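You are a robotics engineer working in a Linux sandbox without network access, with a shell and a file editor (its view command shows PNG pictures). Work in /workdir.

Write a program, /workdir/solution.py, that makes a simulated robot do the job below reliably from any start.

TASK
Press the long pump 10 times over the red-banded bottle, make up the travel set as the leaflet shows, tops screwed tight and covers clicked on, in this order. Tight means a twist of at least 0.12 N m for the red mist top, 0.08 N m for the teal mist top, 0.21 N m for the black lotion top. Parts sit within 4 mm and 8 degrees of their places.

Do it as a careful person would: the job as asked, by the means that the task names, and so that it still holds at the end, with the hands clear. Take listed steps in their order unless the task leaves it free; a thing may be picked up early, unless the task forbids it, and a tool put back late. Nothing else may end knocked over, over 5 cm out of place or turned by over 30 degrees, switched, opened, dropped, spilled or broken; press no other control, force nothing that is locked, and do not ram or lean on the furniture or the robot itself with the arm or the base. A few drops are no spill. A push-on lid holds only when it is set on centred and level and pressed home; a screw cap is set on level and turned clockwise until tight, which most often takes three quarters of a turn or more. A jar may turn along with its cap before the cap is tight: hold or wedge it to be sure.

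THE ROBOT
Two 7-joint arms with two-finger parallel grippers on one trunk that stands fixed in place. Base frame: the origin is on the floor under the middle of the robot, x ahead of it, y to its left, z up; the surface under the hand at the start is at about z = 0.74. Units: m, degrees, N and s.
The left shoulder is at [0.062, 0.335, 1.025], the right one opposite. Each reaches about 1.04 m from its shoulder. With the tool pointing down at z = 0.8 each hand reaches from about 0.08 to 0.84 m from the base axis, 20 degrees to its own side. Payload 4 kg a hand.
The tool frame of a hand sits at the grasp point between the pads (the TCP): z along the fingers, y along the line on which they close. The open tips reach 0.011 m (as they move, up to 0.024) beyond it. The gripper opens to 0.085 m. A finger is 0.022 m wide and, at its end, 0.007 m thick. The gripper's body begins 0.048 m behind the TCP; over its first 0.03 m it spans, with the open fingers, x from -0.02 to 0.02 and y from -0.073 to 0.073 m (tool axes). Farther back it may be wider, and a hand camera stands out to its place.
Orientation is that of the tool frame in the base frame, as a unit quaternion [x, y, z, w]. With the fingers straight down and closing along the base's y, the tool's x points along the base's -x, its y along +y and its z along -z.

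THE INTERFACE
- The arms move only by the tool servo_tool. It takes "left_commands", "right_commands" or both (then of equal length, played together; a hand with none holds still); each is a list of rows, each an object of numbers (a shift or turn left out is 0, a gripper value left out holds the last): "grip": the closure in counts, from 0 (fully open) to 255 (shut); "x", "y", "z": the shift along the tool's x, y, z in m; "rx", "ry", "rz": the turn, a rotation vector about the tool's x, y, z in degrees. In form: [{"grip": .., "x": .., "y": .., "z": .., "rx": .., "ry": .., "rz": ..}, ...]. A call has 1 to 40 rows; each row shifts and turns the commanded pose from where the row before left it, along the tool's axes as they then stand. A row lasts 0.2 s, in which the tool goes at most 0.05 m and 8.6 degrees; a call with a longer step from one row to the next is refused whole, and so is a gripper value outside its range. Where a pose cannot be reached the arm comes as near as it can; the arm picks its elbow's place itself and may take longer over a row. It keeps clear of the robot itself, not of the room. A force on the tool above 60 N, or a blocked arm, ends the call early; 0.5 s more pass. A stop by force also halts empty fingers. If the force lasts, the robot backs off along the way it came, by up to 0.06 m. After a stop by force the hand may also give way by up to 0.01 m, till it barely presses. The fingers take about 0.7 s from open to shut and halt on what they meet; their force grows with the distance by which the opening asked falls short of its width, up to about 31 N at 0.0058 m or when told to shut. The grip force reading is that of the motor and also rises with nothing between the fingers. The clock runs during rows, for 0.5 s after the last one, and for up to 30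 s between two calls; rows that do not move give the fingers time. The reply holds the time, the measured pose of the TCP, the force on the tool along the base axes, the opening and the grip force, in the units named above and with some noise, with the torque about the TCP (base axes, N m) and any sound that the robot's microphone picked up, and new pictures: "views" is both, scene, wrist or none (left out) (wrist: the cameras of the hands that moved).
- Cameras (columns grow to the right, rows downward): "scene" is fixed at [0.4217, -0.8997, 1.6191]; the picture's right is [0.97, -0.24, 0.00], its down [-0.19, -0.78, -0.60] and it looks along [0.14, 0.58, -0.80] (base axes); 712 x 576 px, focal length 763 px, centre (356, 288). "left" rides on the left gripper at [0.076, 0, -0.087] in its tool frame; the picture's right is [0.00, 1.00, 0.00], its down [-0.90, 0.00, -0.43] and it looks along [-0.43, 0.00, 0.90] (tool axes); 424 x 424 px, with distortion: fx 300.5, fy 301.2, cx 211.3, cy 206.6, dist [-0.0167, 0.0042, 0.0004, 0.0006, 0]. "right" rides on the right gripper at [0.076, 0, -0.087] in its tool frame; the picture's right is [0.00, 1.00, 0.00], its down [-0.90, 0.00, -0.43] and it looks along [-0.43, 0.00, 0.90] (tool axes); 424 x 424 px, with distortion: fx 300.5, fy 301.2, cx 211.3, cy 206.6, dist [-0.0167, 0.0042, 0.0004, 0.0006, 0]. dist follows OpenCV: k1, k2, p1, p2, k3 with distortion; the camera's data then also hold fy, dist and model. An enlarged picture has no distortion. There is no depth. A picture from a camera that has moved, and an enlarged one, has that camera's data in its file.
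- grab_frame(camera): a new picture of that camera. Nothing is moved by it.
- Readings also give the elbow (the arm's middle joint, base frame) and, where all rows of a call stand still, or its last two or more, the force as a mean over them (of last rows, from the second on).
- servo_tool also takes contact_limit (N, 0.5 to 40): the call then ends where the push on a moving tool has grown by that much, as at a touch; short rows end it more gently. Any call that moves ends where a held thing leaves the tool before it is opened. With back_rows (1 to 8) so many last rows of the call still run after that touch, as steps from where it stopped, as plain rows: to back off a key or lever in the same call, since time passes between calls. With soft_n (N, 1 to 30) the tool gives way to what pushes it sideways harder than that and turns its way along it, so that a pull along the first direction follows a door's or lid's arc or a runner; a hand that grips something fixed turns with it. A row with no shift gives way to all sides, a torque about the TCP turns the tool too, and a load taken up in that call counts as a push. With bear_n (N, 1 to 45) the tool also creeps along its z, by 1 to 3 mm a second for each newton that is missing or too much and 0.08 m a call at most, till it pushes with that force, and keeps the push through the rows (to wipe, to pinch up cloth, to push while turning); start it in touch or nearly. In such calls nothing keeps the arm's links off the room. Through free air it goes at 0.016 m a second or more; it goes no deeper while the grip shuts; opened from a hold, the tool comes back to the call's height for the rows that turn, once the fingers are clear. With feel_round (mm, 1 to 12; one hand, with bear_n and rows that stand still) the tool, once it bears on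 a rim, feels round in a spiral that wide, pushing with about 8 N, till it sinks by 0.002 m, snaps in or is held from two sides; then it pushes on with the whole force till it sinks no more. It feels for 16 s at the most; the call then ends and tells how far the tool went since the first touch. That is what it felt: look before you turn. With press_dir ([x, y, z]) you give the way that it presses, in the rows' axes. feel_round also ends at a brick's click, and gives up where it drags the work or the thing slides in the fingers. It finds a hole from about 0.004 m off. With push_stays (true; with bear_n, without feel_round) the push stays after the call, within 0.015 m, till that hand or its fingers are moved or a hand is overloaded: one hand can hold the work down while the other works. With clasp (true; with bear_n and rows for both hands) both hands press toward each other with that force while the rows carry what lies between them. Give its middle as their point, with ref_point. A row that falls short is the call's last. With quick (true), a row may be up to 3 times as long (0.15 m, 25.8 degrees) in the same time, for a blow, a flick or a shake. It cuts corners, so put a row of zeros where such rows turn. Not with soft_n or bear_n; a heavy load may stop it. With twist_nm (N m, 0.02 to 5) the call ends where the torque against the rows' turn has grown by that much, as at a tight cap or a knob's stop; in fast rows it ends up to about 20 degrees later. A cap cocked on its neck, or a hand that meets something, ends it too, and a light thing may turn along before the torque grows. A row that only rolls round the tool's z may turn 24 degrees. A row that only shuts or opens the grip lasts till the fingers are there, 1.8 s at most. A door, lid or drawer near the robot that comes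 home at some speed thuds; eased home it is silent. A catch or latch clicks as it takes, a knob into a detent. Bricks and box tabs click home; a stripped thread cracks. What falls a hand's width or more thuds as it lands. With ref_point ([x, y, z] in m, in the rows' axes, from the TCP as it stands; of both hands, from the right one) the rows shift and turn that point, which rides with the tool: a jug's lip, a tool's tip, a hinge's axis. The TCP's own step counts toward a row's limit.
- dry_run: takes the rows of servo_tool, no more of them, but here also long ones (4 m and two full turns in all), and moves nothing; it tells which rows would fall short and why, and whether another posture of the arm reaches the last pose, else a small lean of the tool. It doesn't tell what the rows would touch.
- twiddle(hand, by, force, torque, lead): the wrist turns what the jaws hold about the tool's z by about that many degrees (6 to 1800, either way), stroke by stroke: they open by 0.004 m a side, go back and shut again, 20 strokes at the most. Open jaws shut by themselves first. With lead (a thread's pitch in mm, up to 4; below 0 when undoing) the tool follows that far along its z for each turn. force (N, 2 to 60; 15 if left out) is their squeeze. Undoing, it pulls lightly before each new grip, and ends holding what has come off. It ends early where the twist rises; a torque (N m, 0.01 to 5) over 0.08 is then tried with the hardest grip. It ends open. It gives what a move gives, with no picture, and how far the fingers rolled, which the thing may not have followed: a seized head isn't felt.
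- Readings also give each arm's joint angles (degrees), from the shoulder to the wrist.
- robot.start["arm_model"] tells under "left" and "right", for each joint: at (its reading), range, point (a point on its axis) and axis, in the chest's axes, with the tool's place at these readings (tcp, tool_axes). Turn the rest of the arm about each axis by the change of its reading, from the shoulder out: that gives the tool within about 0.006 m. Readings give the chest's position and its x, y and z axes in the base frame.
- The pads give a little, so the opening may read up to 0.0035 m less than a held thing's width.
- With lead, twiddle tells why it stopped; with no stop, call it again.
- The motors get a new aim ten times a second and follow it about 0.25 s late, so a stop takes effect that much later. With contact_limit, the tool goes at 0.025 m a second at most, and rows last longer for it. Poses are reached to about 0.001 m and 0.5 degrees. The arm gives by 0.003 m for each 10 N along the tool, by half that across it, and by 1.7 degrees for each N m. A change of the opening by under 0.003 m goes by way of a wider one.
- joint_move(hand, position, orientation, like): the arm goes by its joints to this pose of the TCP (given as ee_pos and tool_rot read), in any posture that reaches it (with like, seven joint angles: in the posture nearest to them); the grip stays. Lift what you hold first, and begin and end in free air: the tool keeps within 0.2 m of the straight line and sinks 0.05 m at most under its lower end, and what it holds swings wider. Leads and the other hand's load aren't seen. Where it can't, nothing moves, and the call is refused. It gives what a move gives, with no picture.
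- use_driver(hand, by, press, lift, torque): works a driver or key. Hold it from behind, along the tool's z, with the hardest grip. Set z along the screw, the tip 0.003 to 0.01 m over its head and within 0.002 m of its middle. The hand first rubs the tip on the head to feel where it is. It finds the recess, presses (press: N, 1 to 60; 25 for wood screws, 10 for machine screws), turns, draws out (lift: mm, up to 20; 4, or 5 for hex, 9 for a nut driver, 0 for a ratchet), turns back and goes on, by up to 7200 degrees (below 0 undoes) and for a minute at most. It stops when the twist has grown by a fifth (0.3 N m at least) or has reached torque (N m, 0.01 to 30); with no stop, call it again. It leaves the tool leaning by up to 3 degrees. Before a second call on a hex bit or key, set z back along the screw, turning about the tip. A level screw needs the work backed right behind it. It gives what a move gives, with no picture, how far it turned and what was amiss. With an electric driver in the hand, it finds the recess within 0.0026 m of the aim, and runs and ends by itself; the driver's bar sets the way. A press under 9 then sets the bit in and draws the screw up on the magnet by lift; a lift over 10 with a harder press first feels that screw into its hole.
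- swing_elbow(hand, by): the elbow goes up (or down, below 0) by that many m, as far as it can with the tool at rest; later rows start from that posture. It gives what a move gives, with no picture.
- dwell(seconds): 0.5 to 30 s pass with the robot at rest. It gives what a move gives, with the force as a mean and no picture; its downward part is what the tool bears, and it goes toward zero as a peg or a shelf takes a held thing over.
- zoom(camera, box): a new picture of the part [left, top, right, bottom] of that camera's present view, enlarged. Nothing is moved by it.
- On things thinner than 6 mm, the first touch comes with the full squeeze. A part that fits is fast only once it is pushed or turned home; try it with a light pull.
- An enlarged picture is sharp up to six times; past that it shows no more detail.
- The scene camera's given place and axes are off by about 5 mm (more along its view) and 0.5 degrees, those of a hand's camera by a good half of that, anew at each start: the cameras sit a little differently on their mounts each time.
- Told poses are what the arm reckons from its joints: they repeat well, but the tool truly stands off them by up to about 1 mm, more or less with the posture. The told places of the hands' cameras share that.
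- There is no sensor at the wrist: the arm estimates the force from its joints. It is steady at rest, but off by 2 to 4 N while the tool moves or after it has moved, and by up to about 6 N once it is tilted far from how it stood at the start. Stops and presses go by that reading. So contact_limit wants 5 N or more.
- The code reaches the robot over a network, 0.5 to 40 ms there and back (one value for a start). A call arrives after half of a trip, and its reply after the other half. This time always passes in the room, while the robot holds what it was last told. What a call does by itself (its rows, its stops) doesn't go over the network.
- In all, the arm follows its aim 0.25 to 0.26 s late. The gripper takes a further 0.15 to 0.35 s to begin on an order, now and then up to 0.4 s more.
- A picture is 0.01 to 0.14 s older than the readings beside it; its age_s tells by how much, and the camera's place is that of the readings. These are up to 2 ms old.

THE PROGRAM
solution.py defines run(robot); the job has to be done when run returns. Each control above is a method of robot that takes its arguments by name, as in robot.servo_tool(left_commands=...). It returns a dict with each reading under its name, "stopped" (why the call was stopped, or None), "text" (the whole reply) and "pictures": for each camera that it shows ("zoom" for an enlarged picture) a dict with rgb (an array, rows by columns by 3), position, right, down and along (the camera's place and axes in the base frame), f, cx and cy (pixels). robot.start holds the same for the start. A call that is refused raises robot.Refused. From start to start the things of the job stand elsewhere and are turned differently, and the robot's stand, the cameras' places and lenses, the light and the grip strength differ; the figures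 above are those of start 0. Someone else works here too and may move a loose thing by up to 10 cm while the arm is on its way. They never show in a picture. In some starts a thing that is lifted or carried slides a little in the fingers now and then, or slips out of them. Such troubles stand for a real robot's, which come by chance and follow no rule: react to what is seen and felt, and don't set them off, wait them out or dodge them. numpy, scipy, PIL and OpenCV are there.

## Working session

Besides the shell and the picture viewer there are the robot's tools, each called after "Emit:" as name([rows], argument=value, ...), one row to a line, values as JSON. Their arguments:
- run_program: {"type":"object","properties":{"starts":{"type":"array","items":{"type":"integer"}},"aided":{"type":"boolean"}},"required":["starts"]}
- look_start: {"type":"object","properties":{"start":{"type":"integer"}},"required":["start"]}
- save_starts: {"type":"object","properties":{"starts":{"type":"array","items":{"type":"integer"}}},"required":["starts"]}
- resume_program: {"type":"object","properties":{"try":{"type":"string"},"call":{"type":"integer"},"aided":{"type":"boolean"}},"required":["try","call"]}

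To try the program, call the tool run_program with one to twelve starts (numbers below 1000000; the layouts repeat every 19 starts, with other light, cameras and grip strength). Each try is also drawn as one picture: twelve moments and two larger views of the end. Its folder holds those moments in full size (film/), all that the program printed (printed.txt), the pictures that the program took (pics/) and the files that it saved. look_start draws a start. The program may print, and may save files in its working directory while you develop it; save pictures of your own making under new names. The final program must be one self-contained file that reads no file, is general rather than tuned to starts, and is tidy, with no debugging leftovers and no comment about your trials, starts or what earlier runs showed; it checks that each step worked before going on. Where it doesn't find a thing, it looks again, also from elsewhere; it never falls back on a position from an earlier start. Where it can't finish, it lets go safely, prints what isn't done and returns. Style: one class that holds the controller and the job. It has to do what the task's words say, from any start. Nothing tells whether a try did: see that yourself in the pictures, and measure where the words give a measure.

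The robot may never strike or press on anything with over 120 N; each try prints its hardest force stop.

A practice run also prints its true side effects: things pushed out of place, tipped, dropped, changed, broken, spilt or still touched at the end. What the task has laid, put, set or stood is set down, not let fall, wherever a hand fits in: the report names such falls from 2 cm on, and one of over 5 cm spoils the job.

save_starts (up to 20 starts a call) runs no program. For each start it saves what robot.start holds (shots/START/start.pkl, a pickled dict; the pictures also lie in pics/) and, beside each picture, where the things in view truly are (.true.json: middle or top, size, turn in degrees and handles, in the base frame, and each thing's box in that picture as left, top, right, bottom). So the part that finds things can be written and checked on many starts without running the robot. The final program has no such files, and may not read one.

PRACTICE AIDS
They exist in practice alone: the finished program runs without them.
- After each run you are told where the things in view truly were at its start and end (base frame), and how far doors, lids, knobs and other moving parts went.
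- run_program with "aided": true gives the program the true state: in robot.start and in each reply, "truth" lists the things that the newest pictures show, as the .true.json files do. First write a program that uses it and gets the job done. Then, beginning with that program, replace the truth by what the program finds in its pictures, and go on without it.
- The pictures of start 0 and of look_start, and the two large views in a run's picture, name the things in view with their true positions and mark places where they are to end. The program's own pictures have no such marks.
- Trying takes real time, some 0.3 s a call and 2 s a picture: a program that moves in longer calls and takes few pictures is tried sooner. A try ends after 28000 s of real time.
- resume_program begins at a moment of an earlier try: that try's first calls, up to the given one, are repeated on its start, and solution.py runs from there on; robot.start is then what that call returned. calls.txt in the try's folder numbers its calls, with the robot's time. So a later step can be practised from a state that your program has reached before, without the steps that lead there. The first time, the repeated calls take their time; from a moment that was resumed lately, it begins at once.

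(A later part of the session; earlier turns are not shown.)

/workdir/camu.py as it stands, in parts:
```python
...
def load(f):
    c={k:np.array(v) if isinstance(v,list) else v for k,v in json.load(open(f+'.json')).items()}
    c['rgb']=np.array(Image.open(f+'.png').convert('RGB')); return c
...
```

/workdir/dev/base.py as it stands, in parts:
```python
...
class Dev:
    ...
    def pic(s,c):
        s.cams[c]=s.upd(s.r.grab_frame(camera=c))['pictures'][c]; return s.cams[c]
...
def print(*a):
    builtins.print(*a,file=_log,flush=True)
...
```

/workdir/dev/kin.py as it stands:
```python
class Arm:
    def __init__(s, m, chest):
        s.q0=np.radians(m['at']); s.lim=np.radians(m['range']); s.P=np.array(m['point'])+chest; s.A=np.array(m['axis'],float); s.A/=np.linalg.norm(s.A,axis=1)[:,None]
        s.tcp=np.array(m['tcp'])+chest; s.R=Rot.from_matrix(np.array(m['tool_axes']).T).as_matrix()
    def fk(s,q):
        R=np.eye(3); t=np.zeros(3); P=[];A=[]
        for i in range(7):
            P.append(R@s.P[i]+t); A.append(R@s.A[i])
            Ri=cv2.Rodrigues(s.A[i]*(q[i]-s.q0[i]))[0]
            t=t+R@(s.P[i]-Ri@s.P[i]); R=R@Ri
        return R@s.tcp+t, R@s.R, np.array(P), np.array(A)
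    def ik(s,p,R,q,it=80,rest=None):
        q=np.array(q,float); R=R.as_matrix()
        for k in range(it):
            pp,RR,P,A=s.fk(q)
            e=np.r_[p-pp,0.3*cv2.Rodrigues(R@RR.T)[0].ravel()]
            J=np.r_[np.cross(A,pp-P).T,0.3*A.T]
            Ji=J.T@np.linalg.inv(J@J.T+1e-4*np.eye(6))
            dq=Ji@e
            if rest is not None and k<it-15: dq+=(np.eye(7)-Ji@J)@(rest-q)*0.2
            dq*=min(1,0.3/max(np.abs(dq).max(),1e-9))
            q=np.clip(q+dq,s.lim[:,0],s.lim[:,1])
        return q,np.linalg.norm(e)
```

View /workdir/v/a.png

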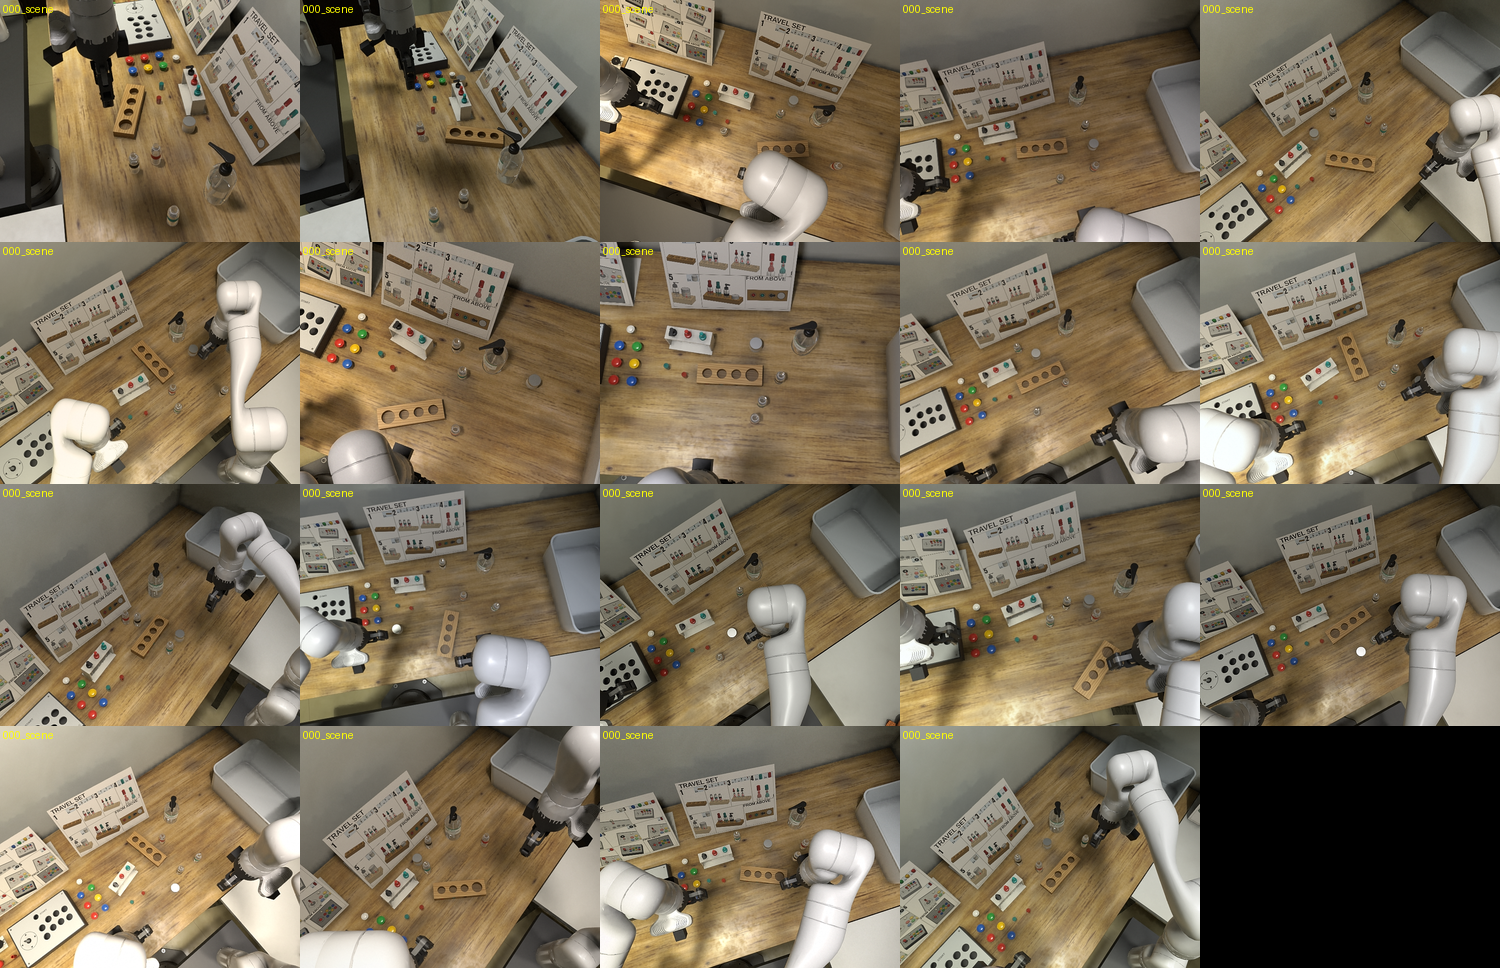

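```bash
cd /workdir && mkdir -p off && cat > off/cal.py <<'E'
import pickle,numpy as np,cv2,time,sys
from scipy.spatial.transform import Rotation as Rot
from scipy.optimize import least_squares
np.set_printoptions(precision=4,suppress=True,linewidth=200)
def und(pic):
    K=np.array([[pic['f'],0,pic['cx']],[0,pic.get('fy',pic['f']),pic['cy']],[0,0,1]])
    rgb=pic['rgb']
    if pic.get('dist') is not None: rgb=cv2.undistort(rgb,K,np.array(pic['dist'],float))
    return dict(rgb=rgb,K=K,C=np.array(pic['position'],float),M=np.array([pic['right'],pic['down'],pic['along']],float))
def corr(v,x):
    M=Rot.from_rotvec(x[3:6]).as_matrix()@v['M']
    return dict(v,M=M,C=v['C']+v['M'].T@x[:3])
def proj(v,P):
    q=(np.asarray(P)-v['C'])@v['M'].T@v['K'].T
    return q[...,:2]/q[...,2:]
def rays(v,uv):
    return np.c_[uv,np.ones(len(uv))]@np.linalg.inv(v['K']).T@v['M']
def onz(v,uv,z):
    d=rays(v,uv); return v['C']+d*((z-v['C'][2])/d[:,2:])
X0,Y0,S=0.2,-0.9,0.001
def ortho(v,z,img=None):
    xs,ys=np.meshgrid(X0+S*np.arange(700),Y0+S*np.arange(1000),indexing='ij')
    P=np.dstack([xs,ys,np.full_like(xs,z)])
    uv=proj(v,P).astype(np.float32); ok=((P-v['C'])@v['M'][2]>0.05)&(uv[...,0]>3)&(uv[...,0]<420)&(uv[...,1]>3)&(uv[...,1]<np.where(abs(uv[...,0]-211)<95,395,245))
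    return cv2.remap(v['rgb'] if img is None else img,uv[...,0],uv[...,1],cv2.INTER_CUBIC),ok
def matches(V,z):
    O=[]
    for v in V:
        o,ok=ortho(v,z); g=np.log(cv2.cvtColor(o,cv2.COLOR_RGB2GRAY)+10.).astype(np.float32); g=cv2.GaussianBlur(g,(0,0),1)-cv2.GaussianBlur(g,(0,0),6)
        O.append((g,cv2.erode(ok.astype(np.uint8),np.ones((81,81),np.uint8),borderValue=0)))
    out=[]
    for i in range(len(V)):
        for j in range(i):
            both=O[i][1]&O[j][1]
            for r in range(40,660,30):
                for c in range(40,960,30):
                    if not both[r,c]: continue
                    m=cv2.matchTemplate(O[j][0][r-38:r+39,c-38:c+39],O[i][0][r-24:r+25,c-24:c+25],cv2.TM_CCOEFF_NORMED)
                    a,b=np.unravel_index(m.argmax(),m.shape)
                    if m[a,b]<0.7 or not(0<a<28 and 0<b<28): continue
                    H=-np.array([[m[a+1,b]+m[a-1,b]-2*m[a,b],(m[a+1,b+1]+m[a-1,b-1]-m[a+1,b-1]-m[a-1,b+1])/4],[0,m[a,b+1]+m[a,b-1]-2*m[a,b]]]);H[1,0]=H[0,1]
                    if np.linalg.eigvalsh(H)[0]<0.004: continue
                    d=np.linalg.solve(H,[(m[a+1,b]-m[a-1,b])/2,(m[a,b+1]-m[a,b-1])/2])
                    P=np.array([X0+S*r,Y0+S*c,z]); Q=P+np.r_[S*(np.array([a,b])-14+d),0]
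                    out.append((i,j,proj(V[i],P),proj(V[j],Q)))
    return out
def calib(V,z=0.74):
    m=matches(V,z); I=np.array([a[0] for a in m]);J=np.array([a[1] for a in m]);A=np.array([a[2] for a in m]);B=np.array([a[3] for a in m])
    def res(x):
        PA=np.zeros((len(m),3));PB=PA.copy()
        for k,v in enumerate(V):
            w=corr(v,x); PA[I==k]=onz(w,A[I==k],x[6]);PB[J==k]=onz(w,B[J==k],x[6])
        return np.r_[((PA-PB)[:,:2]/0.0005).ravel(),x[:3]/0.003,x[3:6]/0.006,(x[6]-z)/0.003]
    r=least_squares(res,np.r_[np.zeros(6),z],loss='cauchy',x_scale=0.001)
    return r.x,len(m),np.median(abs(r.fun))*0.5,np.sqrt(np.diag(np.linalg.inv(r.jac.T@r.jac)))
if __name__=='__main__':
  for s in (0,4,12):
    D=pickle.load(open(f'runs/012_start{s}/survey.pkl','rb'))
    V=[und(d['pic']) for d in D if d['tag']=='survey' and d['cam']=='right']
    t=time.time(); x,n,e,sd=calib(V); print(s,x[:3]*1000,np.degrees(x[3:6]),x[6],n,e,sd*1000,time.time()-t)
    for sub in ([0,1,2,3],[3,4,5,6,7],[0,1,2,5,6]):
        y,n,e,sd=calib([V[i] for i in sub]); print('  ',sub,y[:3]*1000,np.degrees(y[3:6]),y[6],n,e)
    pickle.dump(x,open(f'off/x{s}.pkl','wb'))
E
python3 off/cal.py; python3 -c "
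import pickle
D=pickle.load(open('runs/012_start4/survey.pkl','rb'))
print({k:v for k,v in D[0]['pic'].items() if k!='rgb'});print({k:v for k,v in D[-1]['pic'].items() if k!='rgb'})
for k,v in D[-1]['truth'].items():
  if 'arcade' not in k: print({a:b for a,b in v.items() if a!='box'})
" | cut -c1-260
```

```text
0 [-0.6927  2.3543  0.8503] [-0.079  -0.2651  0.0146] 0.7404639863357779 1420 0.3387165580144291 [0.1163 0.0856 0.1031 0.1452 0.2342 0.141  0.1096] 1.6413969993591309
   [0, 1, 2, 3] [-1.4317 -0.2397  5.1348] [-0.194  -0.1677 -0.1053] 0.7332252906727602 181 0.254242607784394
   [3, 4, 5, 6, 7] [-0.6393  2.1969 -0.1864] [-0.0027 -0.2692  0.0362] 0.742108885107118 684 0.2857718201431103
   [0, 1, 2, 5, 6] [ 0.0592 -0.9774  5.6479] [-0.1068 -0.1642  0.0014] 0.7326297403314627 293 0.297190175631179
4 [ 0.2082  0.4829 -2.7286] [ 0.209  -0.0945 -0.0324] 0.7402982295274316 1670 0.23174926525559858 [0.0815 0.0595 0.0857 0.0891 0.1604 0.0931 0.0946] 1.3982956409454346
   [0, 1, 2, 3] [-0.2362 -2.7111  0.7945] [ 0.2891  0.0031 -0.0973] 0.7351361826736599 230 0.10673876790262549
   [3, 4, 5, 6, 7] [ 0.078   0.3279 -1.2609] [ 0.2133 -0.1038  0.0494] 0.7398951571528194 789 0.14546167094620088
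   [0, 1, 2, 5, 6] [ 0.5315 -3.955   3.683 ] [ 0.2408 -0.051  -0.0044] 0.7314299070283289 315 0.1602900461146195
12 [1.6445 1.6771 1.183 ] [ 0.1916 -0.0323  0.1713] 0.7408594702536319 1132 0.27266175275014737 [0.1146 0.0867 0.1075 0.1288 0.2277 0.1177 0.1262] 1.4863841533660889
   [0, 1, 2, 3] [1.1192 1.5772 1.3669] [ 0.2048 -0.0911  0.1636] 0.7407930774329643 171 0.11209205895973406
   [3, 4, 5, 6, 7] [1.4437 1.5982 1.9389] [ 0.1658 -0.055   0.1621] 0.7400208399219876 551 0.3239486559200033
   [0, 1, 2, 5, 6] [1.038  0.1352 3.0576] [ 0.2401 -0.0899  0.1665] 0.7385055266236089 234 0.2317407568909191
{'position': array([ 0.2665, -0.5962,  1.1049]), 'right': array([0.2559, 0.9667, 0.0032]), 'down': array([ 0.7367, -0.1971,  0.6469]), 'along': array([ 0.6259, -0.1632, -0.7626]), 'f': 300.5, 'cx': 211.3, 'cy': 206.6, 'fy': 301.2, 'dist': array([-0.0167,  0.00
{'position': array([ 0.606 , -0.6406,  1.1456]), 'right': array([-6.380e-02,  9.979e-01, -3.000e-04]), 'down': array([0.7616, 0.0489, 0.6462]), 'along': array([ 0.6449,  0.041 , -0.7632]), 'f': 795.6, 'cx': 224.8, 'cy': 229.5, 'age_s': 0.024}
{'name': 'long pump', 'centre': [0.773, -0.634, 0.94], 'handles': [[0.778, -0.647, 0.948]], 'moves': 'slides', 'axis': [0.0, 0.0, -1.0], 'now': -0.0, 'shut_open': [0.0, 0.02]}
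{'name': 'red-banded bottle', 'centre': [0.666, -0.559, 0.785], 'size': [0.031, 0.031, 0.091], 'yaw': -178.0, 'tilt': 0, 'foot_top_z': [0.74, 0.831]}
{'name': 'bamboo caddy', 'centre': [0.58, -0.372, 0.755], 'size': [0.215, 0.068, 0.03], 'yaw': -141.0, 'tilt': 0, 'foot_top_z': [0.74, 0.77]}
{'name': 'teal-banded bottle', 'centre': [0.588, -0.581, 0.785], 'size': [0.031, 0.031, 0.091], 'yaw': 97.0, 'tilt': 0, 'foot_top_z': [0.74, 0.831]}
{'name': 'black-banded bottle', 'centre': [0.803, -0.462, 0.785], 'size': [0.031, 0.031, 0.091], 'yaw': -35.0, 'tilt': 0, 'foot_top_z': [0.74, 0.831]}
{'name': 'balm jar', 'centre': [0.784, -0.334, 0.762], 'size': [0.042, 0.042, 0.043], 'yaw': 177.0, 'tilt': 0, 'foot_top_z': [0.74, 0.783]}
{'name': 'red mist top', 'centre': [0.75, -0.187, 0.794], 'size': [0.023, 0.023, 0.094], 'yaw': -176.0, 'tilt': 0, 'foot_top_z': [0.747, 0.84]}
{'name': 'red cover', 'centre': [0.63, -0.196, 0.754], 'size': [0.019, 0.018, 0.028], 'yaw': 4.0, 'tilt': 0, 'foot_top_z': [0.74, 0.768]}
{'name': 'teal mist top', 'centre': [0.753, -0.235, 0.794], 'size': [0.023, 0.023, 0.094], 'yaw': -176.0, 'tilt': 0, 'foot_top_z': [0.747, 0.84]}
{'name': 'teal cover', 'centre': [0.646, -0.129, 0.754], 'size': [0.019, 0.018, 0.028], 'yaw': 4.0, 'tilt': 0, 'foot_top_z': [0.74, 0.768]}
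{'name': 'black lotion top', 'centre': [0.747, -0.139, 0.793], 'size': [0.023, 0.023, 0.092], 'yaw': -176.0, 'tilt': 0, 'foot_top_z': [0.747, 0.838]}
{'name': 'long-spouted pump top', 'centre': [0.778, -0.647, 0.829], 'size': [0.033, 0.033, 0.16], 'yaw': -158.0, 'tilt': 0, 'foot_top_z': [0.749, 0.909]}
{'name': 'teal mist button', 'centre': [0.753, -0.235, 0.851], 'handles': [[0.753, -0.235, 0.859]], 'moves': 'slides', 'axis': [0.0, 0.0, -1.0], 'now': -0.0, 'shut_open': [0.0, 0.005]}
{'name': 'red mist button', 'centre': [0.75, -0.187, 0.851], 'handles': [[0.75, -0.187, 0.859]], 'moves': 'slides', 'axis': [0.0, 0.0, -1.0], 'now': -0.0, 'shut_open': [0.0, 0.005]}
{'name': 'black lotion pump', 'centre': [0.741, -0.14, 0.851], 'handles': [[0.747, -0.139, 0.855]], 'moves': 'slides', 'axis': [0.0, 0.0, -1.0], 'now': -0.0, 'shut_open': [0.0, 0.006]}
{'name': 'round sanitiser bottle', 'centre': [0.778, -0.647, 0.819], 'size': [0.074, 0.072, 0.158], 'yaw': -158.0, 'tilt': 0, 'foot_top_z': [0.74, 0.898]}
{'name': 'drying stand', 'centre': [0.75, -0.187, 0.78], 'size': [0.15, 0.07, 0.08], 'yaw': -86.0, 'tilt': 0, 'foot_top_z': [0.74, 0.82]}
{'name': 'travel set leaflet', 'centre': [0.969, -0.436, 0.873], 'size': [0.42, 0.193, 0.265], 'yaw': -91.0, 'tilt': 0, 'foot_top_z': [0.74, 1.005]}
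```

```bash
cd /workdir && cat > off/dims.py <<'E'
from cal import *
from PIL import Image
# unwrap view: for an axis, show image resampled on the front generatrix and the silhouette plane, in mm
def side(v,xy,z0,z1,R,res=0.0001):
    d=v['C'][:2]-xy; d/=np.linalg.norm(d); t=np.array([-d[1],d[0]])
    zs=np.arange(z1,z0,-res); ss=np.arange(-R,R,res)
    P=np.dstack([xy[0]+t[0]*ss[None,:]+0*zs[:,None],xy[1]+t[1]*ss[None,:]+0*zs[:,None],zs[:,None]+0*ss[None,:]])
    uv=proj(v,P).astype(np.float32); return cv2.remap(v['rgb'],uv[...,0],uv[...,1],cv2.INTER_CUBIC)
def draw(v,xy,rings,k=2):
    im=cv2.resize(v['rgb'],None,fx=k,fy=k,interpolation=cv2.INTER_CUBIC)
    im=np.clip(im*1.5,0,255).astype(np.uint8)
    a=np.linspace(0,2*np.pi,48)
    for r,z in rings:
        for u in (proj(v,np.c_[xy[0]+r*np.cos(a),xy[1]+r*np.sin(a),0*a+z])+0.5)*k-0.5: cv2.circle(im,tuple(np.round(u).astype(int).tolist()),1,(0,255,255),-1)
    return im
if __name__=='__main__':
    s=4
    D=pickle.load(open(f'runs/012_start{s}/survey.pkl','rb')); x=pickle.load(open(f'off/x{s}.pkl','rb'))
    ims=[]
    for tag,name,rings in [('red-banded bottle',None,[(.0155,.74),(.0157,.772),(.0157,.788),(.0115,.8165),(.0095,.831)]),('balm jar',None,[(.021,.74),(.021,.783)]),('red cover',None,[(.0093,.74),(.0093,.768)]),
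        ('red mist top',None,[(.0115,.82),(.0115,.834),(.006,.859)]),('long pump','long-spouted pump top',[(.0165,.885),(.0165,.905),(.013,.948)]),('bamboo caddy',None,[])]:
        d=[d for d in D if d['tag']==tag][0]; v=corr(und(d['pic']),x); t=d['truth'][name or tag]; xy=np.array(t['centre'][:2])
        if 'caddy' in tag:
            a=np.radians(t['yaw']); xy=xy+0.021*np.array([np.cos(a),np.sin(a)]); rings=[(.0165,.77)]
        ims.append(draw(v,xy,rings)[100:800,130:730])
    Image.fromarray(np.vstack([np.hstack(ims[:3]),np.hstack(ims[3:])])).save('v/a.png')
E
cd /workdir && PYTHONPATH=off python3 off/dims.py
```

```text
Traceback (most recent call last):
  File "/workdir/off/dims.py", line 1, in <module>
    from cal import *
  File "/workdir/off/cal.py", line 1, in <module>
    import pickle,numpy as np,cv2,time,sys
ModuleNotFoundError: No module named 'cv2'
```

View /workdir/v/a.png

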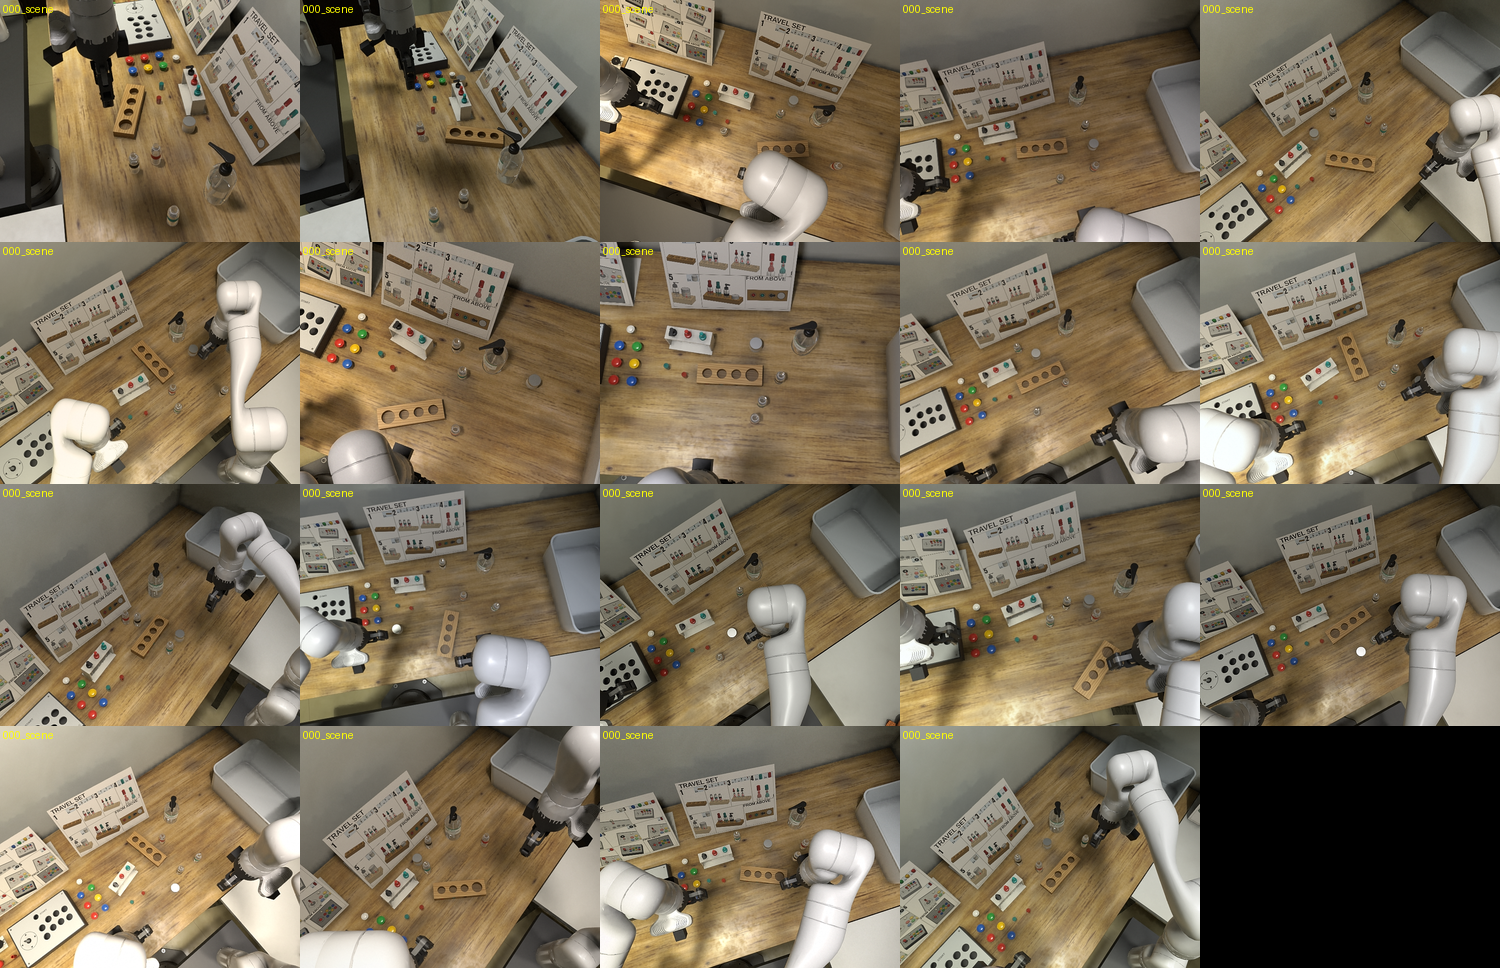

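```bash
cd /workdir && rm v/a.png && python3 off/dims.py && echo ok
```

```text
ok
```

View /workdir/v/a.png

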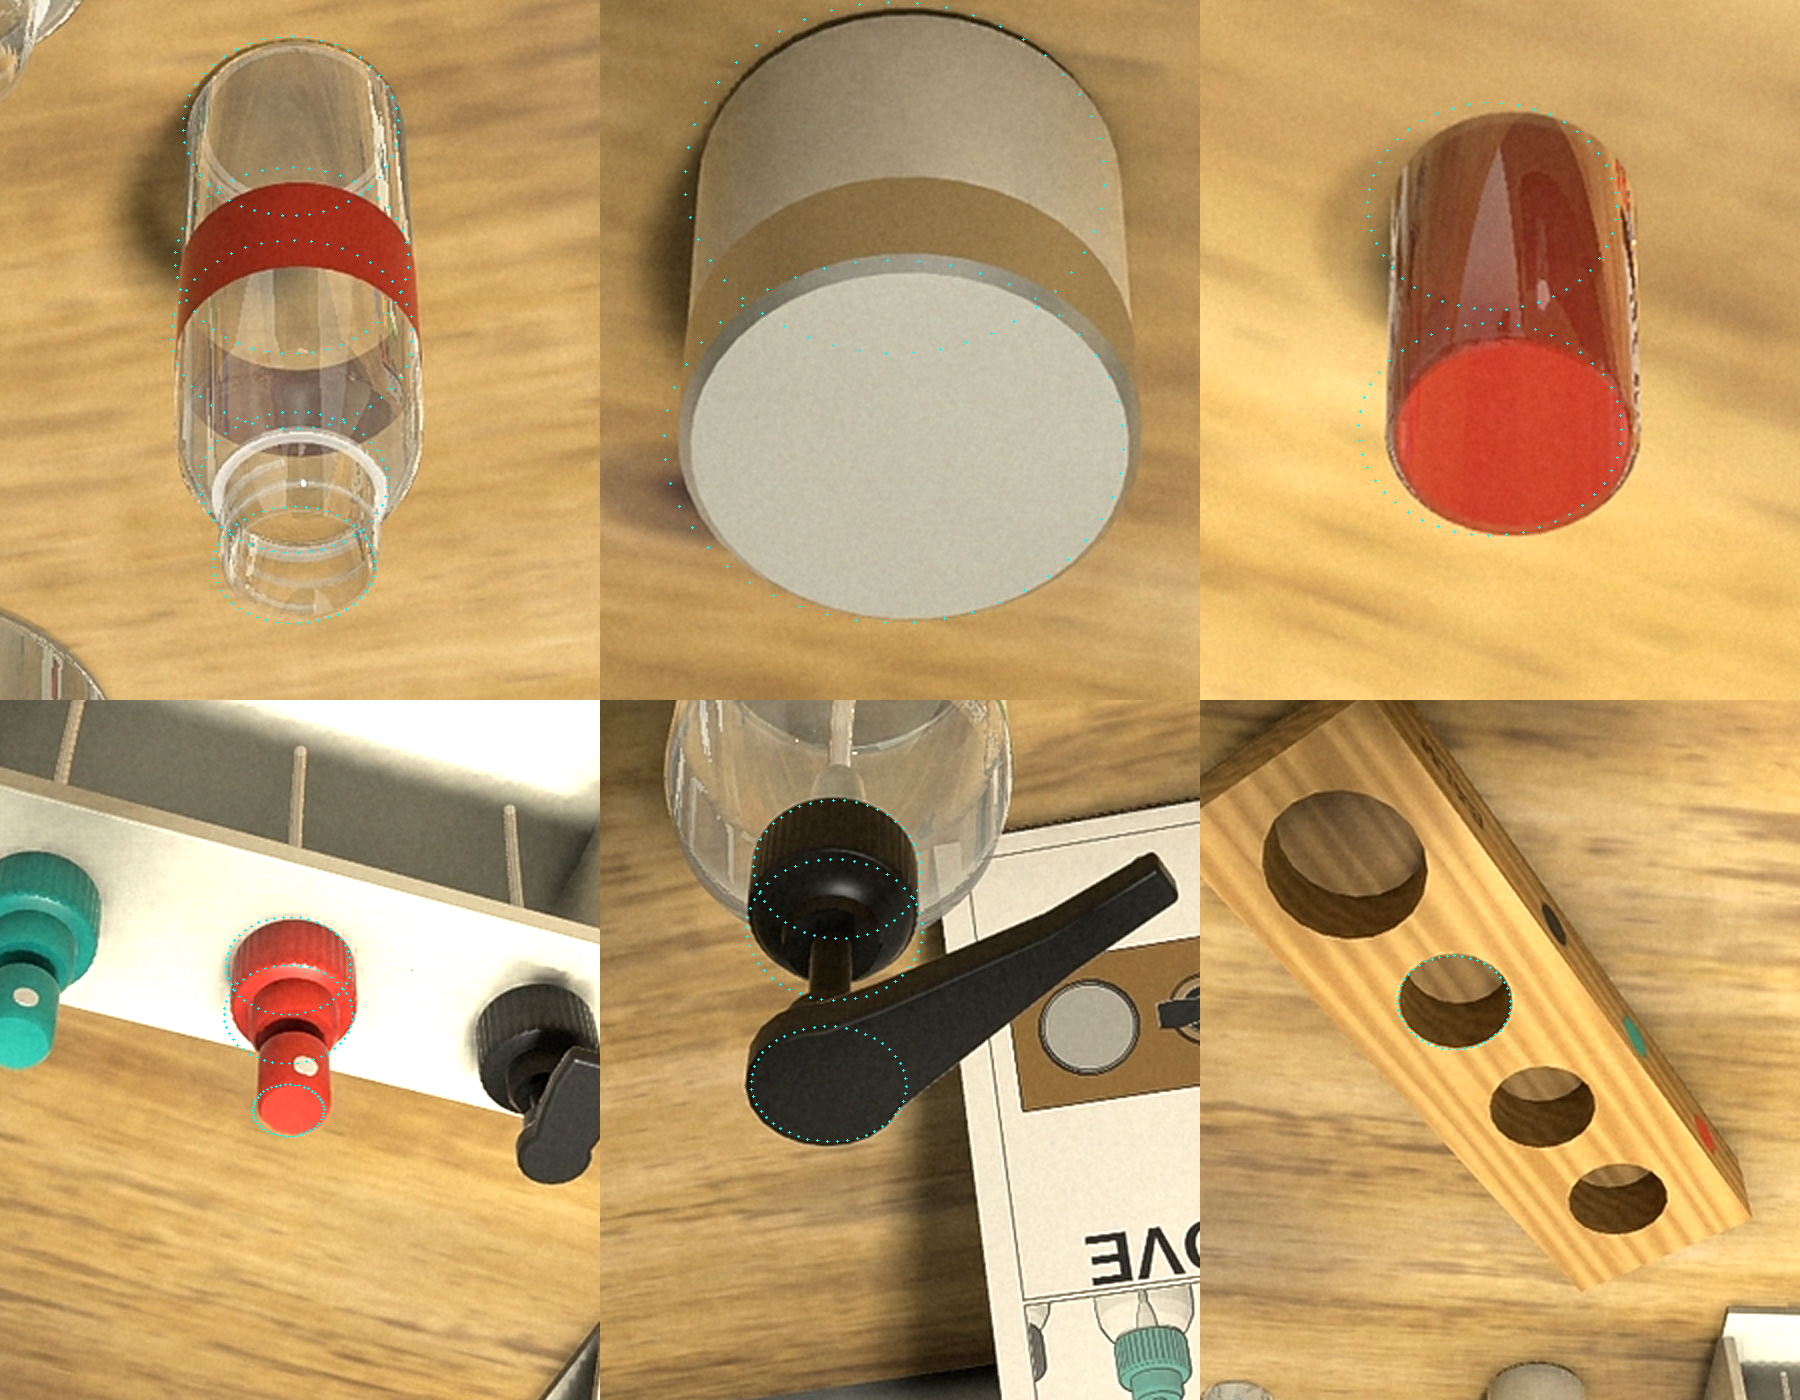

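```bash
cd /workdir && cat > off/edge.py <<'E'
from cal import *
from scipy.optimize import minimize
CH=dict(red=np.array([1,-1,0])/0.6,teal=np.array([-1,1,0])/0.8,black=-np.ones(3)/3/0.8,grey=np.array([-1,0,1])/0.3,light=np.ones(3)/3/0.25)
def prep(v):
    v['L']=cv2.GaussianBlur(np.log(v['rgb'].astype(np.float32)+6),(0,0),0.8); return v
def arc(r,z,a0,a1,n,dr,dz,ch): return [[r,z,a,dr,dz,*CH[ch]] for a in np.radians(np.linspace(a0,a1,n))]
def sides(r,z0,z1,n,ch): return [[r,z,a,-1,0,*CH[ch]] for z in np.linspace(z0,z1,n) for a in (-np.pi/2,np.pi/2)]
def resp(v,m,xy,z,eps):
    r,h,a,dr,dz=m[:,:5].T
    d=v['C'][:2]-xy[:,None,:2]; ang=np.arctan2(d[...,1],d[...,0])+a*np.arccos(np.minimum(r/np.hypot(d[...,0],d[...,1]),0.9))/(np.pi/2)
    out=0
    for s in (eps,-eps):
        uv=proj(v,np.dstack([xy[:,:1]+(r+s*dr)*np.cos(ang),xy[:,1:]+(r+s*dr)*np.sin(ang),z+h+s*dz+0*ang])).astype(np.float32)
        out=cv2.remap(v['L'],uv[...,0],uv[...,1],cv2.INTER_LINEAR,borderMode=cv2.BORDER_REPLICATE)-out
    return np.tanh(-(out*m[:,5:]).sum(2))
if __name__=='__main__':
    data=[]
    for s in (0,4,12):
        D=pickle.load(open(f'runs/012_start{s}/survey.pkl','rb')); x=pickle.load(open(f'off/x{s}.pkl','rb'))
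        for d in D:
            if d['tag']!='survey': data.append((s,d['tag'],prep(corr(und(d['pic']),x)),d['truth'],x[6]))
    def fit(tag,name,mk,p0,xyf=None):
        out=[]
        for s in (0,4,12):
            dd=[d for d in data if d[0]==s and d[1]==tag]
            if not dd: continue
            xy=np.array(dd[0][3][name]['centre'][:2]) if xyf is None else xyf(dd[0][3])
            p=np.r_[0,0,p0]
            for eps in (0.002,0.001,0.0005,0.0003):
                f=lambda p:-np.mean([resp(d[2],np.array(mk(*p[2:]/1000)),(xy+p[:2]/1000)[None],d[4],eps).mean() for d in dd])
                r=minimize(f,p,method='Nelder-Mead',options=dict(initial_simplex=np.r_[[p],p+np.eye(len(p))*eps*1000],xatol=0.02,fatol=1e-5)); p=r.x
            print(name,s,p.round(2),round(-r.fun,2))
    for c in ('red','teal','black'):
        fit(c+'-banded bottle',c+'-banded bottle',lambda r,a,b:arc(r,a,-65,65,14,0,1,c)+arc(r,b,-65,65,14,0,-1,c)+sides(r,a+.004,b-.004,4,c),[15.6,35,53])
        fit(c+'-banded bottle',c+'-banded bottle',lambda r,a,b:arc(.0156,.0355,-65,65,14,0,1,c)+arc(.0156,.0535,-65,65,14,0,-1,c)+sides(.0156,.04,.05,4,c)+arc(r,a,-80,80,14,-1,0,'light')+arc(b,a+.001,-80,80,14,1,0,'light'),[11,78,9.3])
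    fit('balm jar','balm jar',lambda r,a:arc(r,a,100,260,14,-1,0,'grey')+arc(r,a,-70,70,14,-1,0,'light'),[20,43])
    fit('red cover','red cover',lambda r,a:arc(r,a,90,270,14,-1,0,'red')+sides(r,.012,.026,4,'red'),[9,28])
    for c,n in (('red','red mist top'),('teal','teal mist top')):
        fit('red mist top',n,lambda r,a,q,b:arc(r,a,-80,80,14,-1,0,c)+sides(r,a+.002,a+.011,3,c)+arc(q,b,90,270,10,-1,0,c)+sides(q,b-.006,b-.002,2,c),[11.3,80,6,119])
    fit('red mist top','black lotion top',lambda r,a:arc(r,a,-80,80,14,-1,0,'black')+sides(r,a+.002,a+.011,3,'black'),[11.3,80])
    fit('long pump','long-spouted pump top',lambda r,a,q,b:arc(r,a,-80,80,14,-1,0,'black')+sides(r,a+.002,a+.013,3,'black')+arc(q,b,130,270,10,-1,0,'black'),[16.5,145,13,208])
    for i,o in enumerate([-0.075,-0.027,0.021,0.073]):
        def xyf(T): c=T['bamboo caddy']; a=np.radians(c['yaw']); return np.array(c['centre'][:2])+o*np.array([np.cos(a),np.sin(a)])
        fit('bamboo caddy','hole%d'%i,lambda r,a:arc(r,a,-170,170,30,-1,0,'black'),[16.5 if i<3 else 22,30],xyf)
E
python3 off/edge.py
cat > off/cover.py <<'E'
import numpy as np
from scipy.spatial.transform import Rotation as Rot
def down(yaw,pitch): return Rot.from_euler('z', yaw, degrees=True) * Rot.from_euler('y', -pitch, degrees=True) * Rot.from_quat([0, 1, 0, 0])
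VIEWS=[((.42,-.66,1.03),-20,25),((.46,-.42,1.03),8,30),((.44,-.24,1.03),35,20),((.38,-.22,1.04),90,10),((.58,-.58,1.04),95,10),((.58,-.52,1.06),170,0),((.57,-.22,1.06),200,0),((.62,-.22,1.04),275,15),((.44,-.36,1.04),295,25)]
xs=np.arange(.28,.87,.04);ys=np.arange(.1,-.83,-.04)
P=np.array([[[x,y,.77] for y in ys] for x in xs]);n=0
for p,y,t in VIEWS:
    R=down(y,t);C=p+R.apply([.076,0,-.087]);M=R.apply([[0,1,0],[-.903,0,-.429],[-.429,0,.903]]);q=(P-C)@M.T;u=300*q[...,0]/q[...,2];v=300*q[...,1]/q[...,2]+207
    d=np.linalg.norm(q,axis=2);el=np.degrees(np.arcsin((C[2]-.77)/d))
    n=n+((q[...,2]>0)&(abs(u)<195)&(v>15)&(v<np.where(abs(u)<80,380,235))&(d<.62)&(el<74))
    w=p-R.apply([0,0,.3095])-[.062,-.335,1.025];print(np.linalg.norm(w).round(3),round(y-np.degrees(np.arctan2(w[1],w[0]))))
for x,r in zip(xs[::-1],n[::-1]): print('%.2f'%x,' '.join(map(str,r)))
E
python3 off/cover.py; python3 -c "
import pickle
S=pickle.load(open('shots/4/start.pkl','rb'));print(S['arm_model']['right']['range'])"
```

```text
red-banded bottle 0 [-1.45 -1.56 15.65 37.01 54.67] 0.4
red-banded bottle 4 [-1.55  1.07 15.6  37.54 55.17] 0.46
red-banded bottle 12 [ 0.73  0.06 15.7  35.95 53.76] 0.29
red-banded bottle 0 [-1.07 -1.15 10.49 79.15  9.11] 0.5
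red-banded bottle 4 [-0.41  0.99 10.59 79.02  9.27] 0.42
red-banded bottle 12 [ 0.75  0.12 10.61 78.86  9.34] 0.48
teal-banded bottle 0 [-0.9  -0.89 15.65 36.84 54.18] 0.3
teal-banded bottle 4 [-0.2   0.82 15.61 36.73 54.17] 0.3
teal-banded bottle 12 [ 0.02 -0.14 15.55 36.55 53.73] 0.29
teal-banded bottle 0 [-0.47 -0.77 10.59 79.18  9.33] 0.47
teal-banded bottle 4 [ 0.16  0.95 10.52 79.15  9.27] 0.46
teal-banded bottle 12 [ 0.25  0.04 10.54 79.09  9.33] 0.45
black-banded bottle 0 [-0.21 -0.18 14.72 34.41 52.29] 0.28
black-banded bottle 4 [-1.23  0.57 15.63 37.14 54.93] 0.6
black-banded bottle 12 [ 0.11  0.11 15.42 36.14 53.87] 0.41
black-banded bottle 0 [-1.65 -0.23 10.66 79.2   9.24] 0.36
black-banded bottle 4 [-0.54  1.08 10.49 79.13  9.38] 0.5
black-banded bottle 12 [ 0.7   0.18 10.47 78.77  9.2 ] 0.43
balm jar 0 [ 0.01 -0.11 20.22 42.22] 0.72
balm jar 4 [-1.13  1.13 20.   44.45] 0.72
balm jar 12 [ 0.42 -0.1  20.04 43.35] 0.54
red cover 0 [-1.08 -0.79  8.63 29.94] 0.33
red cover 4 [-1.18  1.28  8.4  29.74] 0.5
red cover 12 [-0.1  -0.7   7.67 30.52] 0.42
red mist top 0 [ -1.14  -2.16  11.18  82.91   5.93 119.89] 0.49
red mist top 4 [ -1.21   0.52  11.21  81.5    5.95 119.04] 0.49
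red mist top 12 [ -0.57   0.03  11.13  81.39   5.9  119.22] 0.48
teal mist top 0 [ -1.55  -1.82  11.    82.62   5.78 119.89] 0.4
teal mist top 4 [ -0.82   0.75  11.07  81.39   5.77 118.84] 0.42
teal mist top 12 [  0.2   -0.73  11.06  81.48   5.79 118.49] 0.41
black lotion top 0 [-1.77 -2.47 11.21 82.64] 0.42
black lotion top 4 [-1.4   0.41 11.05 80.94] 0.46
black lotion top 12 [-0.2  -0.12 11.08 81.12] 0.4
long-spouted pump top 0 [ -0.57   0.18  16.18 143.79  13.29 207.96] 0.49
long-spouted pump top 4 [ -5.89   1.    15.7  152.1   13.14 214.37] 0.59
long-spouted pump top 12 [  0.25  -0.47  16.12 144.26  16.53 205.16] 0.47
hole0 0 [-2.15 -0.19 16.39 30.81] 0.44
hole0 4 [-1.5   0.65 16.37 30.59] 0.46
hole0 12 [-0.2   0.38 16.36 30.62] 0.4
hole1 0 [-1.97 -0.35 16.38 30.77] 0.46
hole1 4 [-1.34  0.45 16.39 30.64] 0.47
hole1 12 [-0.22  0.12 16.42 30.64] 0.41
hole2 0 [-1.75 -0.44 16.45 30.66] 0.47
hole2 4 [-1.16  0.34 16.4  30.57] 0.49
hole2 12 [-0.21 -0.16 16.34 30.73] 0.43
hole3 0 [-1.59 -0.63 22.   30.52] 0.43
hole3 4 [-1.03  0.16 21.92 30.7 ] 0.48
hole3 12 [-0.16 -0.35 21.82 30.93] 0.45
0.464 30
0.382 32
0.417 28
0.455 79
0.682 125
0.649 190
0.624 187
0.663 256
0.447 279
0.84 0 0 0 0 0 1 1 0 1 2 2 3 3 2 1 3 2 1 1 2 1 1 0 0
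0.80 0 0 0 1 1 1 2 2 2 3 3 3 3 3 4 4 4 4 2 2 2 1 1 1
0.76 0 0 1 1 1 2 2 3 3 3 3 3 3 4 5 5 5 5 4 2 1 1 1 1
0.72 0 1 1 1 2 2 2 3 3 3 4 5 6 5 4 5 5 5 5 3 1 1 1 1
0.68 1 1 1 1 1 2 2 3 4 4 5 6 6 6 4 5 5 5 5 3 2 1 1 1
0.64 0 1 1 2 3 2 2 3 4 4 5 7 7 6 4 5 5 5 4 3 3 2 1 1
0.60 0 0 1 3 3 2 3 4 4 4 7 7 7 6 5 5 5 4 4 3 3 3 1 1
0.56 0 1 1 3 3 3 2 4 5 6 7 7 7 6 6 6 5 4 4 3 3 3 1 1
0.52 1 1 1 3 3 3 3 5 6 7 6 7 7 6 6 7 6 6 4 3 3 3 2 1
0.48 2 2 2 3 3 3 3 4 5 7 6 7 6 5 4 4 4 4 4 4 3 3 2 1
0.44 2 2 2 3 3 3 3 4 5 4 3 3 4 4 4 3 3 3 4 4 3 3 1 1
0.40 1 1 2 3 3 3 3 3 1 1 2 2 4 4 4 3 3 3 2 2 3 3 1 1
0.36 1 1 1 2 3 2 2 2 1 1 1 1 2 5 4 3 3 3 1 1 1 1 1 1
0.32 1 1 1 1 1 1 1 2 2 1 1 2 2 4 3 3 2 2 1 1 1 1 1 0
0.28 1 1 1 1 1 1 1 1 2 2 1 2 2 3 3 2 2 2 1 1 1 1 1 0
[[-175.0, 175.0], [-126.0, 126.0], [-175.0, 175.0], [2.0, 145.0], [-175.0, 175.0], [-117.0, 117.0], [-175.0, 175.0]]/workdir/off/cover.py:9: RuntimeWarning: invalid value encountered in arcsin
  d=np.linalg.norm(q,axis=2);el=np.degrees(np.arcsin((C[2]-.77)/d))
```

```bash
cd /workdir && cat > off/cal2.py <<'E'
from edge import *
import re,ast
exec(open('dev/kin.py').read())
for s in (0,4,12):
    S=pickle.load(open(f'shots/{s}/start.pkl','rb')); arm=Arm(S['arm_model']['right'],np.array(S['chest position']))
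    Q=[np.radians(ast.literal_eval(re.search(r' j (\[.*?\])',l).group(1))) for l in open(f'runs/012_start{s}/log.txt') if re.match(r'\s*[\d.]+ r ',l)]
    D=[d for d in pickle.load(open(f'runs/012_start{s}/survey.pkl','rb')) if d['cam']=='right']
    assert len(Q)==len(D),(len(Q),len(D))
    W=[und(d['pic']) for d in D]
    for v,q in zip(W,Q):
        _,_,P,A=arm.fk(q); v['Jw']=A.T; v['Jp']=np.cross(A,v['C']-P).T
    def corr2(v,x):
        w=corr(v,x); w['C']=w['C']+v['Jp']@x[7:14]; w['M']=w['M']@Rot.from_rotvec(v['Jw']@x[7:14]).as_matrix().T; return w
    V=W[:8]; z=0.74
    m=matches(V,z); I=np.array([a[0] for a in m]);J=np.array([a[1] for a in m]);A=np.array([a[2] for a in m]);B=np.array([a[3] for a in m])
    def res(x):
        PA=np.zeros((len(m),3));PB=PA.copy()
        for k,v in enumerate(V):
            w=corr2(v,x); PA[I==k]=onz(w,A[I==k],x[6]);PB[J==k]=onz(w,B[J==k],x[6])
        return np.r_[((PA-PB)[:,:2]/0.0003).ravel(),x[:3]/0.003,x[3:6]/0.006,(x[6]-z)/0.003,x[7:]/0.001]
    r=least_squares(res,np.r_[np.zeros(6),z,np.zeros(7)],loss='cauchy',x_scale=0.001); x=r.x
    print(s,x[:3]*1000,np.degrees(x[3:6]),x[6],np.degrees(x[7:]),np.median(abs(r.fun))*0.3)
    T=D[-1]['truth']
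    for tag,mk,p0 in [('balm jar',lambda r,a:arc(r,a,100,260,14,-1,0,'grey')+arc(r,a,-70,70,14,-1,0,'light'),[20,43])]+[(c+'-banded bottle',lambda r,a,b,c=c:arc(r,a,-65,65,14,0,1,c)+arc(r,b,-65,65,14,0,-1,c)+sides(r,a+.004,b-.004,4,c),[15.6,35,53]) for c in ('red','teal')]:
        dd=[prep(corr2(v,x)) for v,d in zip(W,D) if d['tag']==tag]; xy=np.array(T[tag]['centre'][:2]); p=np.r_[0,0,p0]
        for eps in (0.002,0.001,0.0005,0.0003):
            f=lambda p:-np.mean([resp(d,np.array(mk(*p[2:]/1000)),(xy+p[:2]/1000)[None],x[6],eps).mean() for d in dd])
            r=minimize(f,p,method='Nelder-Mead',options=dict(initial_simplex=np.r_[[p],p+np.eye(len(p))*eps*1000],xatol=0.02,fatol=1e-5)); p=r.x
        print('  ',tag,p.round(2))
E
python3 off/cal2.py
```

```text
0 [-0.0501  3.4886 -1.6169] [-0.1183 -0.2293  0.0398] 0.7429886220143833 [-0.005   0.0163 -0.1575 -0.142  -0.053   0.0967  0.0107] 0.22079665929744532
   balm jar [ 0.25  2.63 20.3  41.51]
   red-banded bottle [-0.57  0.38 15.72 36.6  54.26]
   teal-banded bottle [ 0.64  0.88 15.73 36.39 53.84]
4 [-1.8    -0.0158 -2.942 ] [ 0.2513 -0.7906  1.4837] 0.739690795242933 [-0.0291  0.0599 -0.0346  0.0016  0.015  -0.0399 -1.6965] 0.1594300149845851
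   balm jar [-1.23  0.83 20.02 44.15]
   red-banded bottle [-1.41  1.06 15.59 37.15 54.72]
   teal-banded bottle [-0.09  0.93 15.61 36.09 53.57]
12 [0.2315 1.122  2.3109] [ 0.2122 -0.3136  0.6364] 0.740231579082349 [ 0.0002 -0.0226  0.0504 -0.009   0.0694  0.0412 -0.6143] 0.225741354446557
   balm jar [-0.09 -1.42 19.93 43.69]
   red-banded bottle [ 0.67 -1.09 15.63 36.28 53.86]
   teal-banded bottle [-0.39 -1.37 15.49 36.66 53.92]
```

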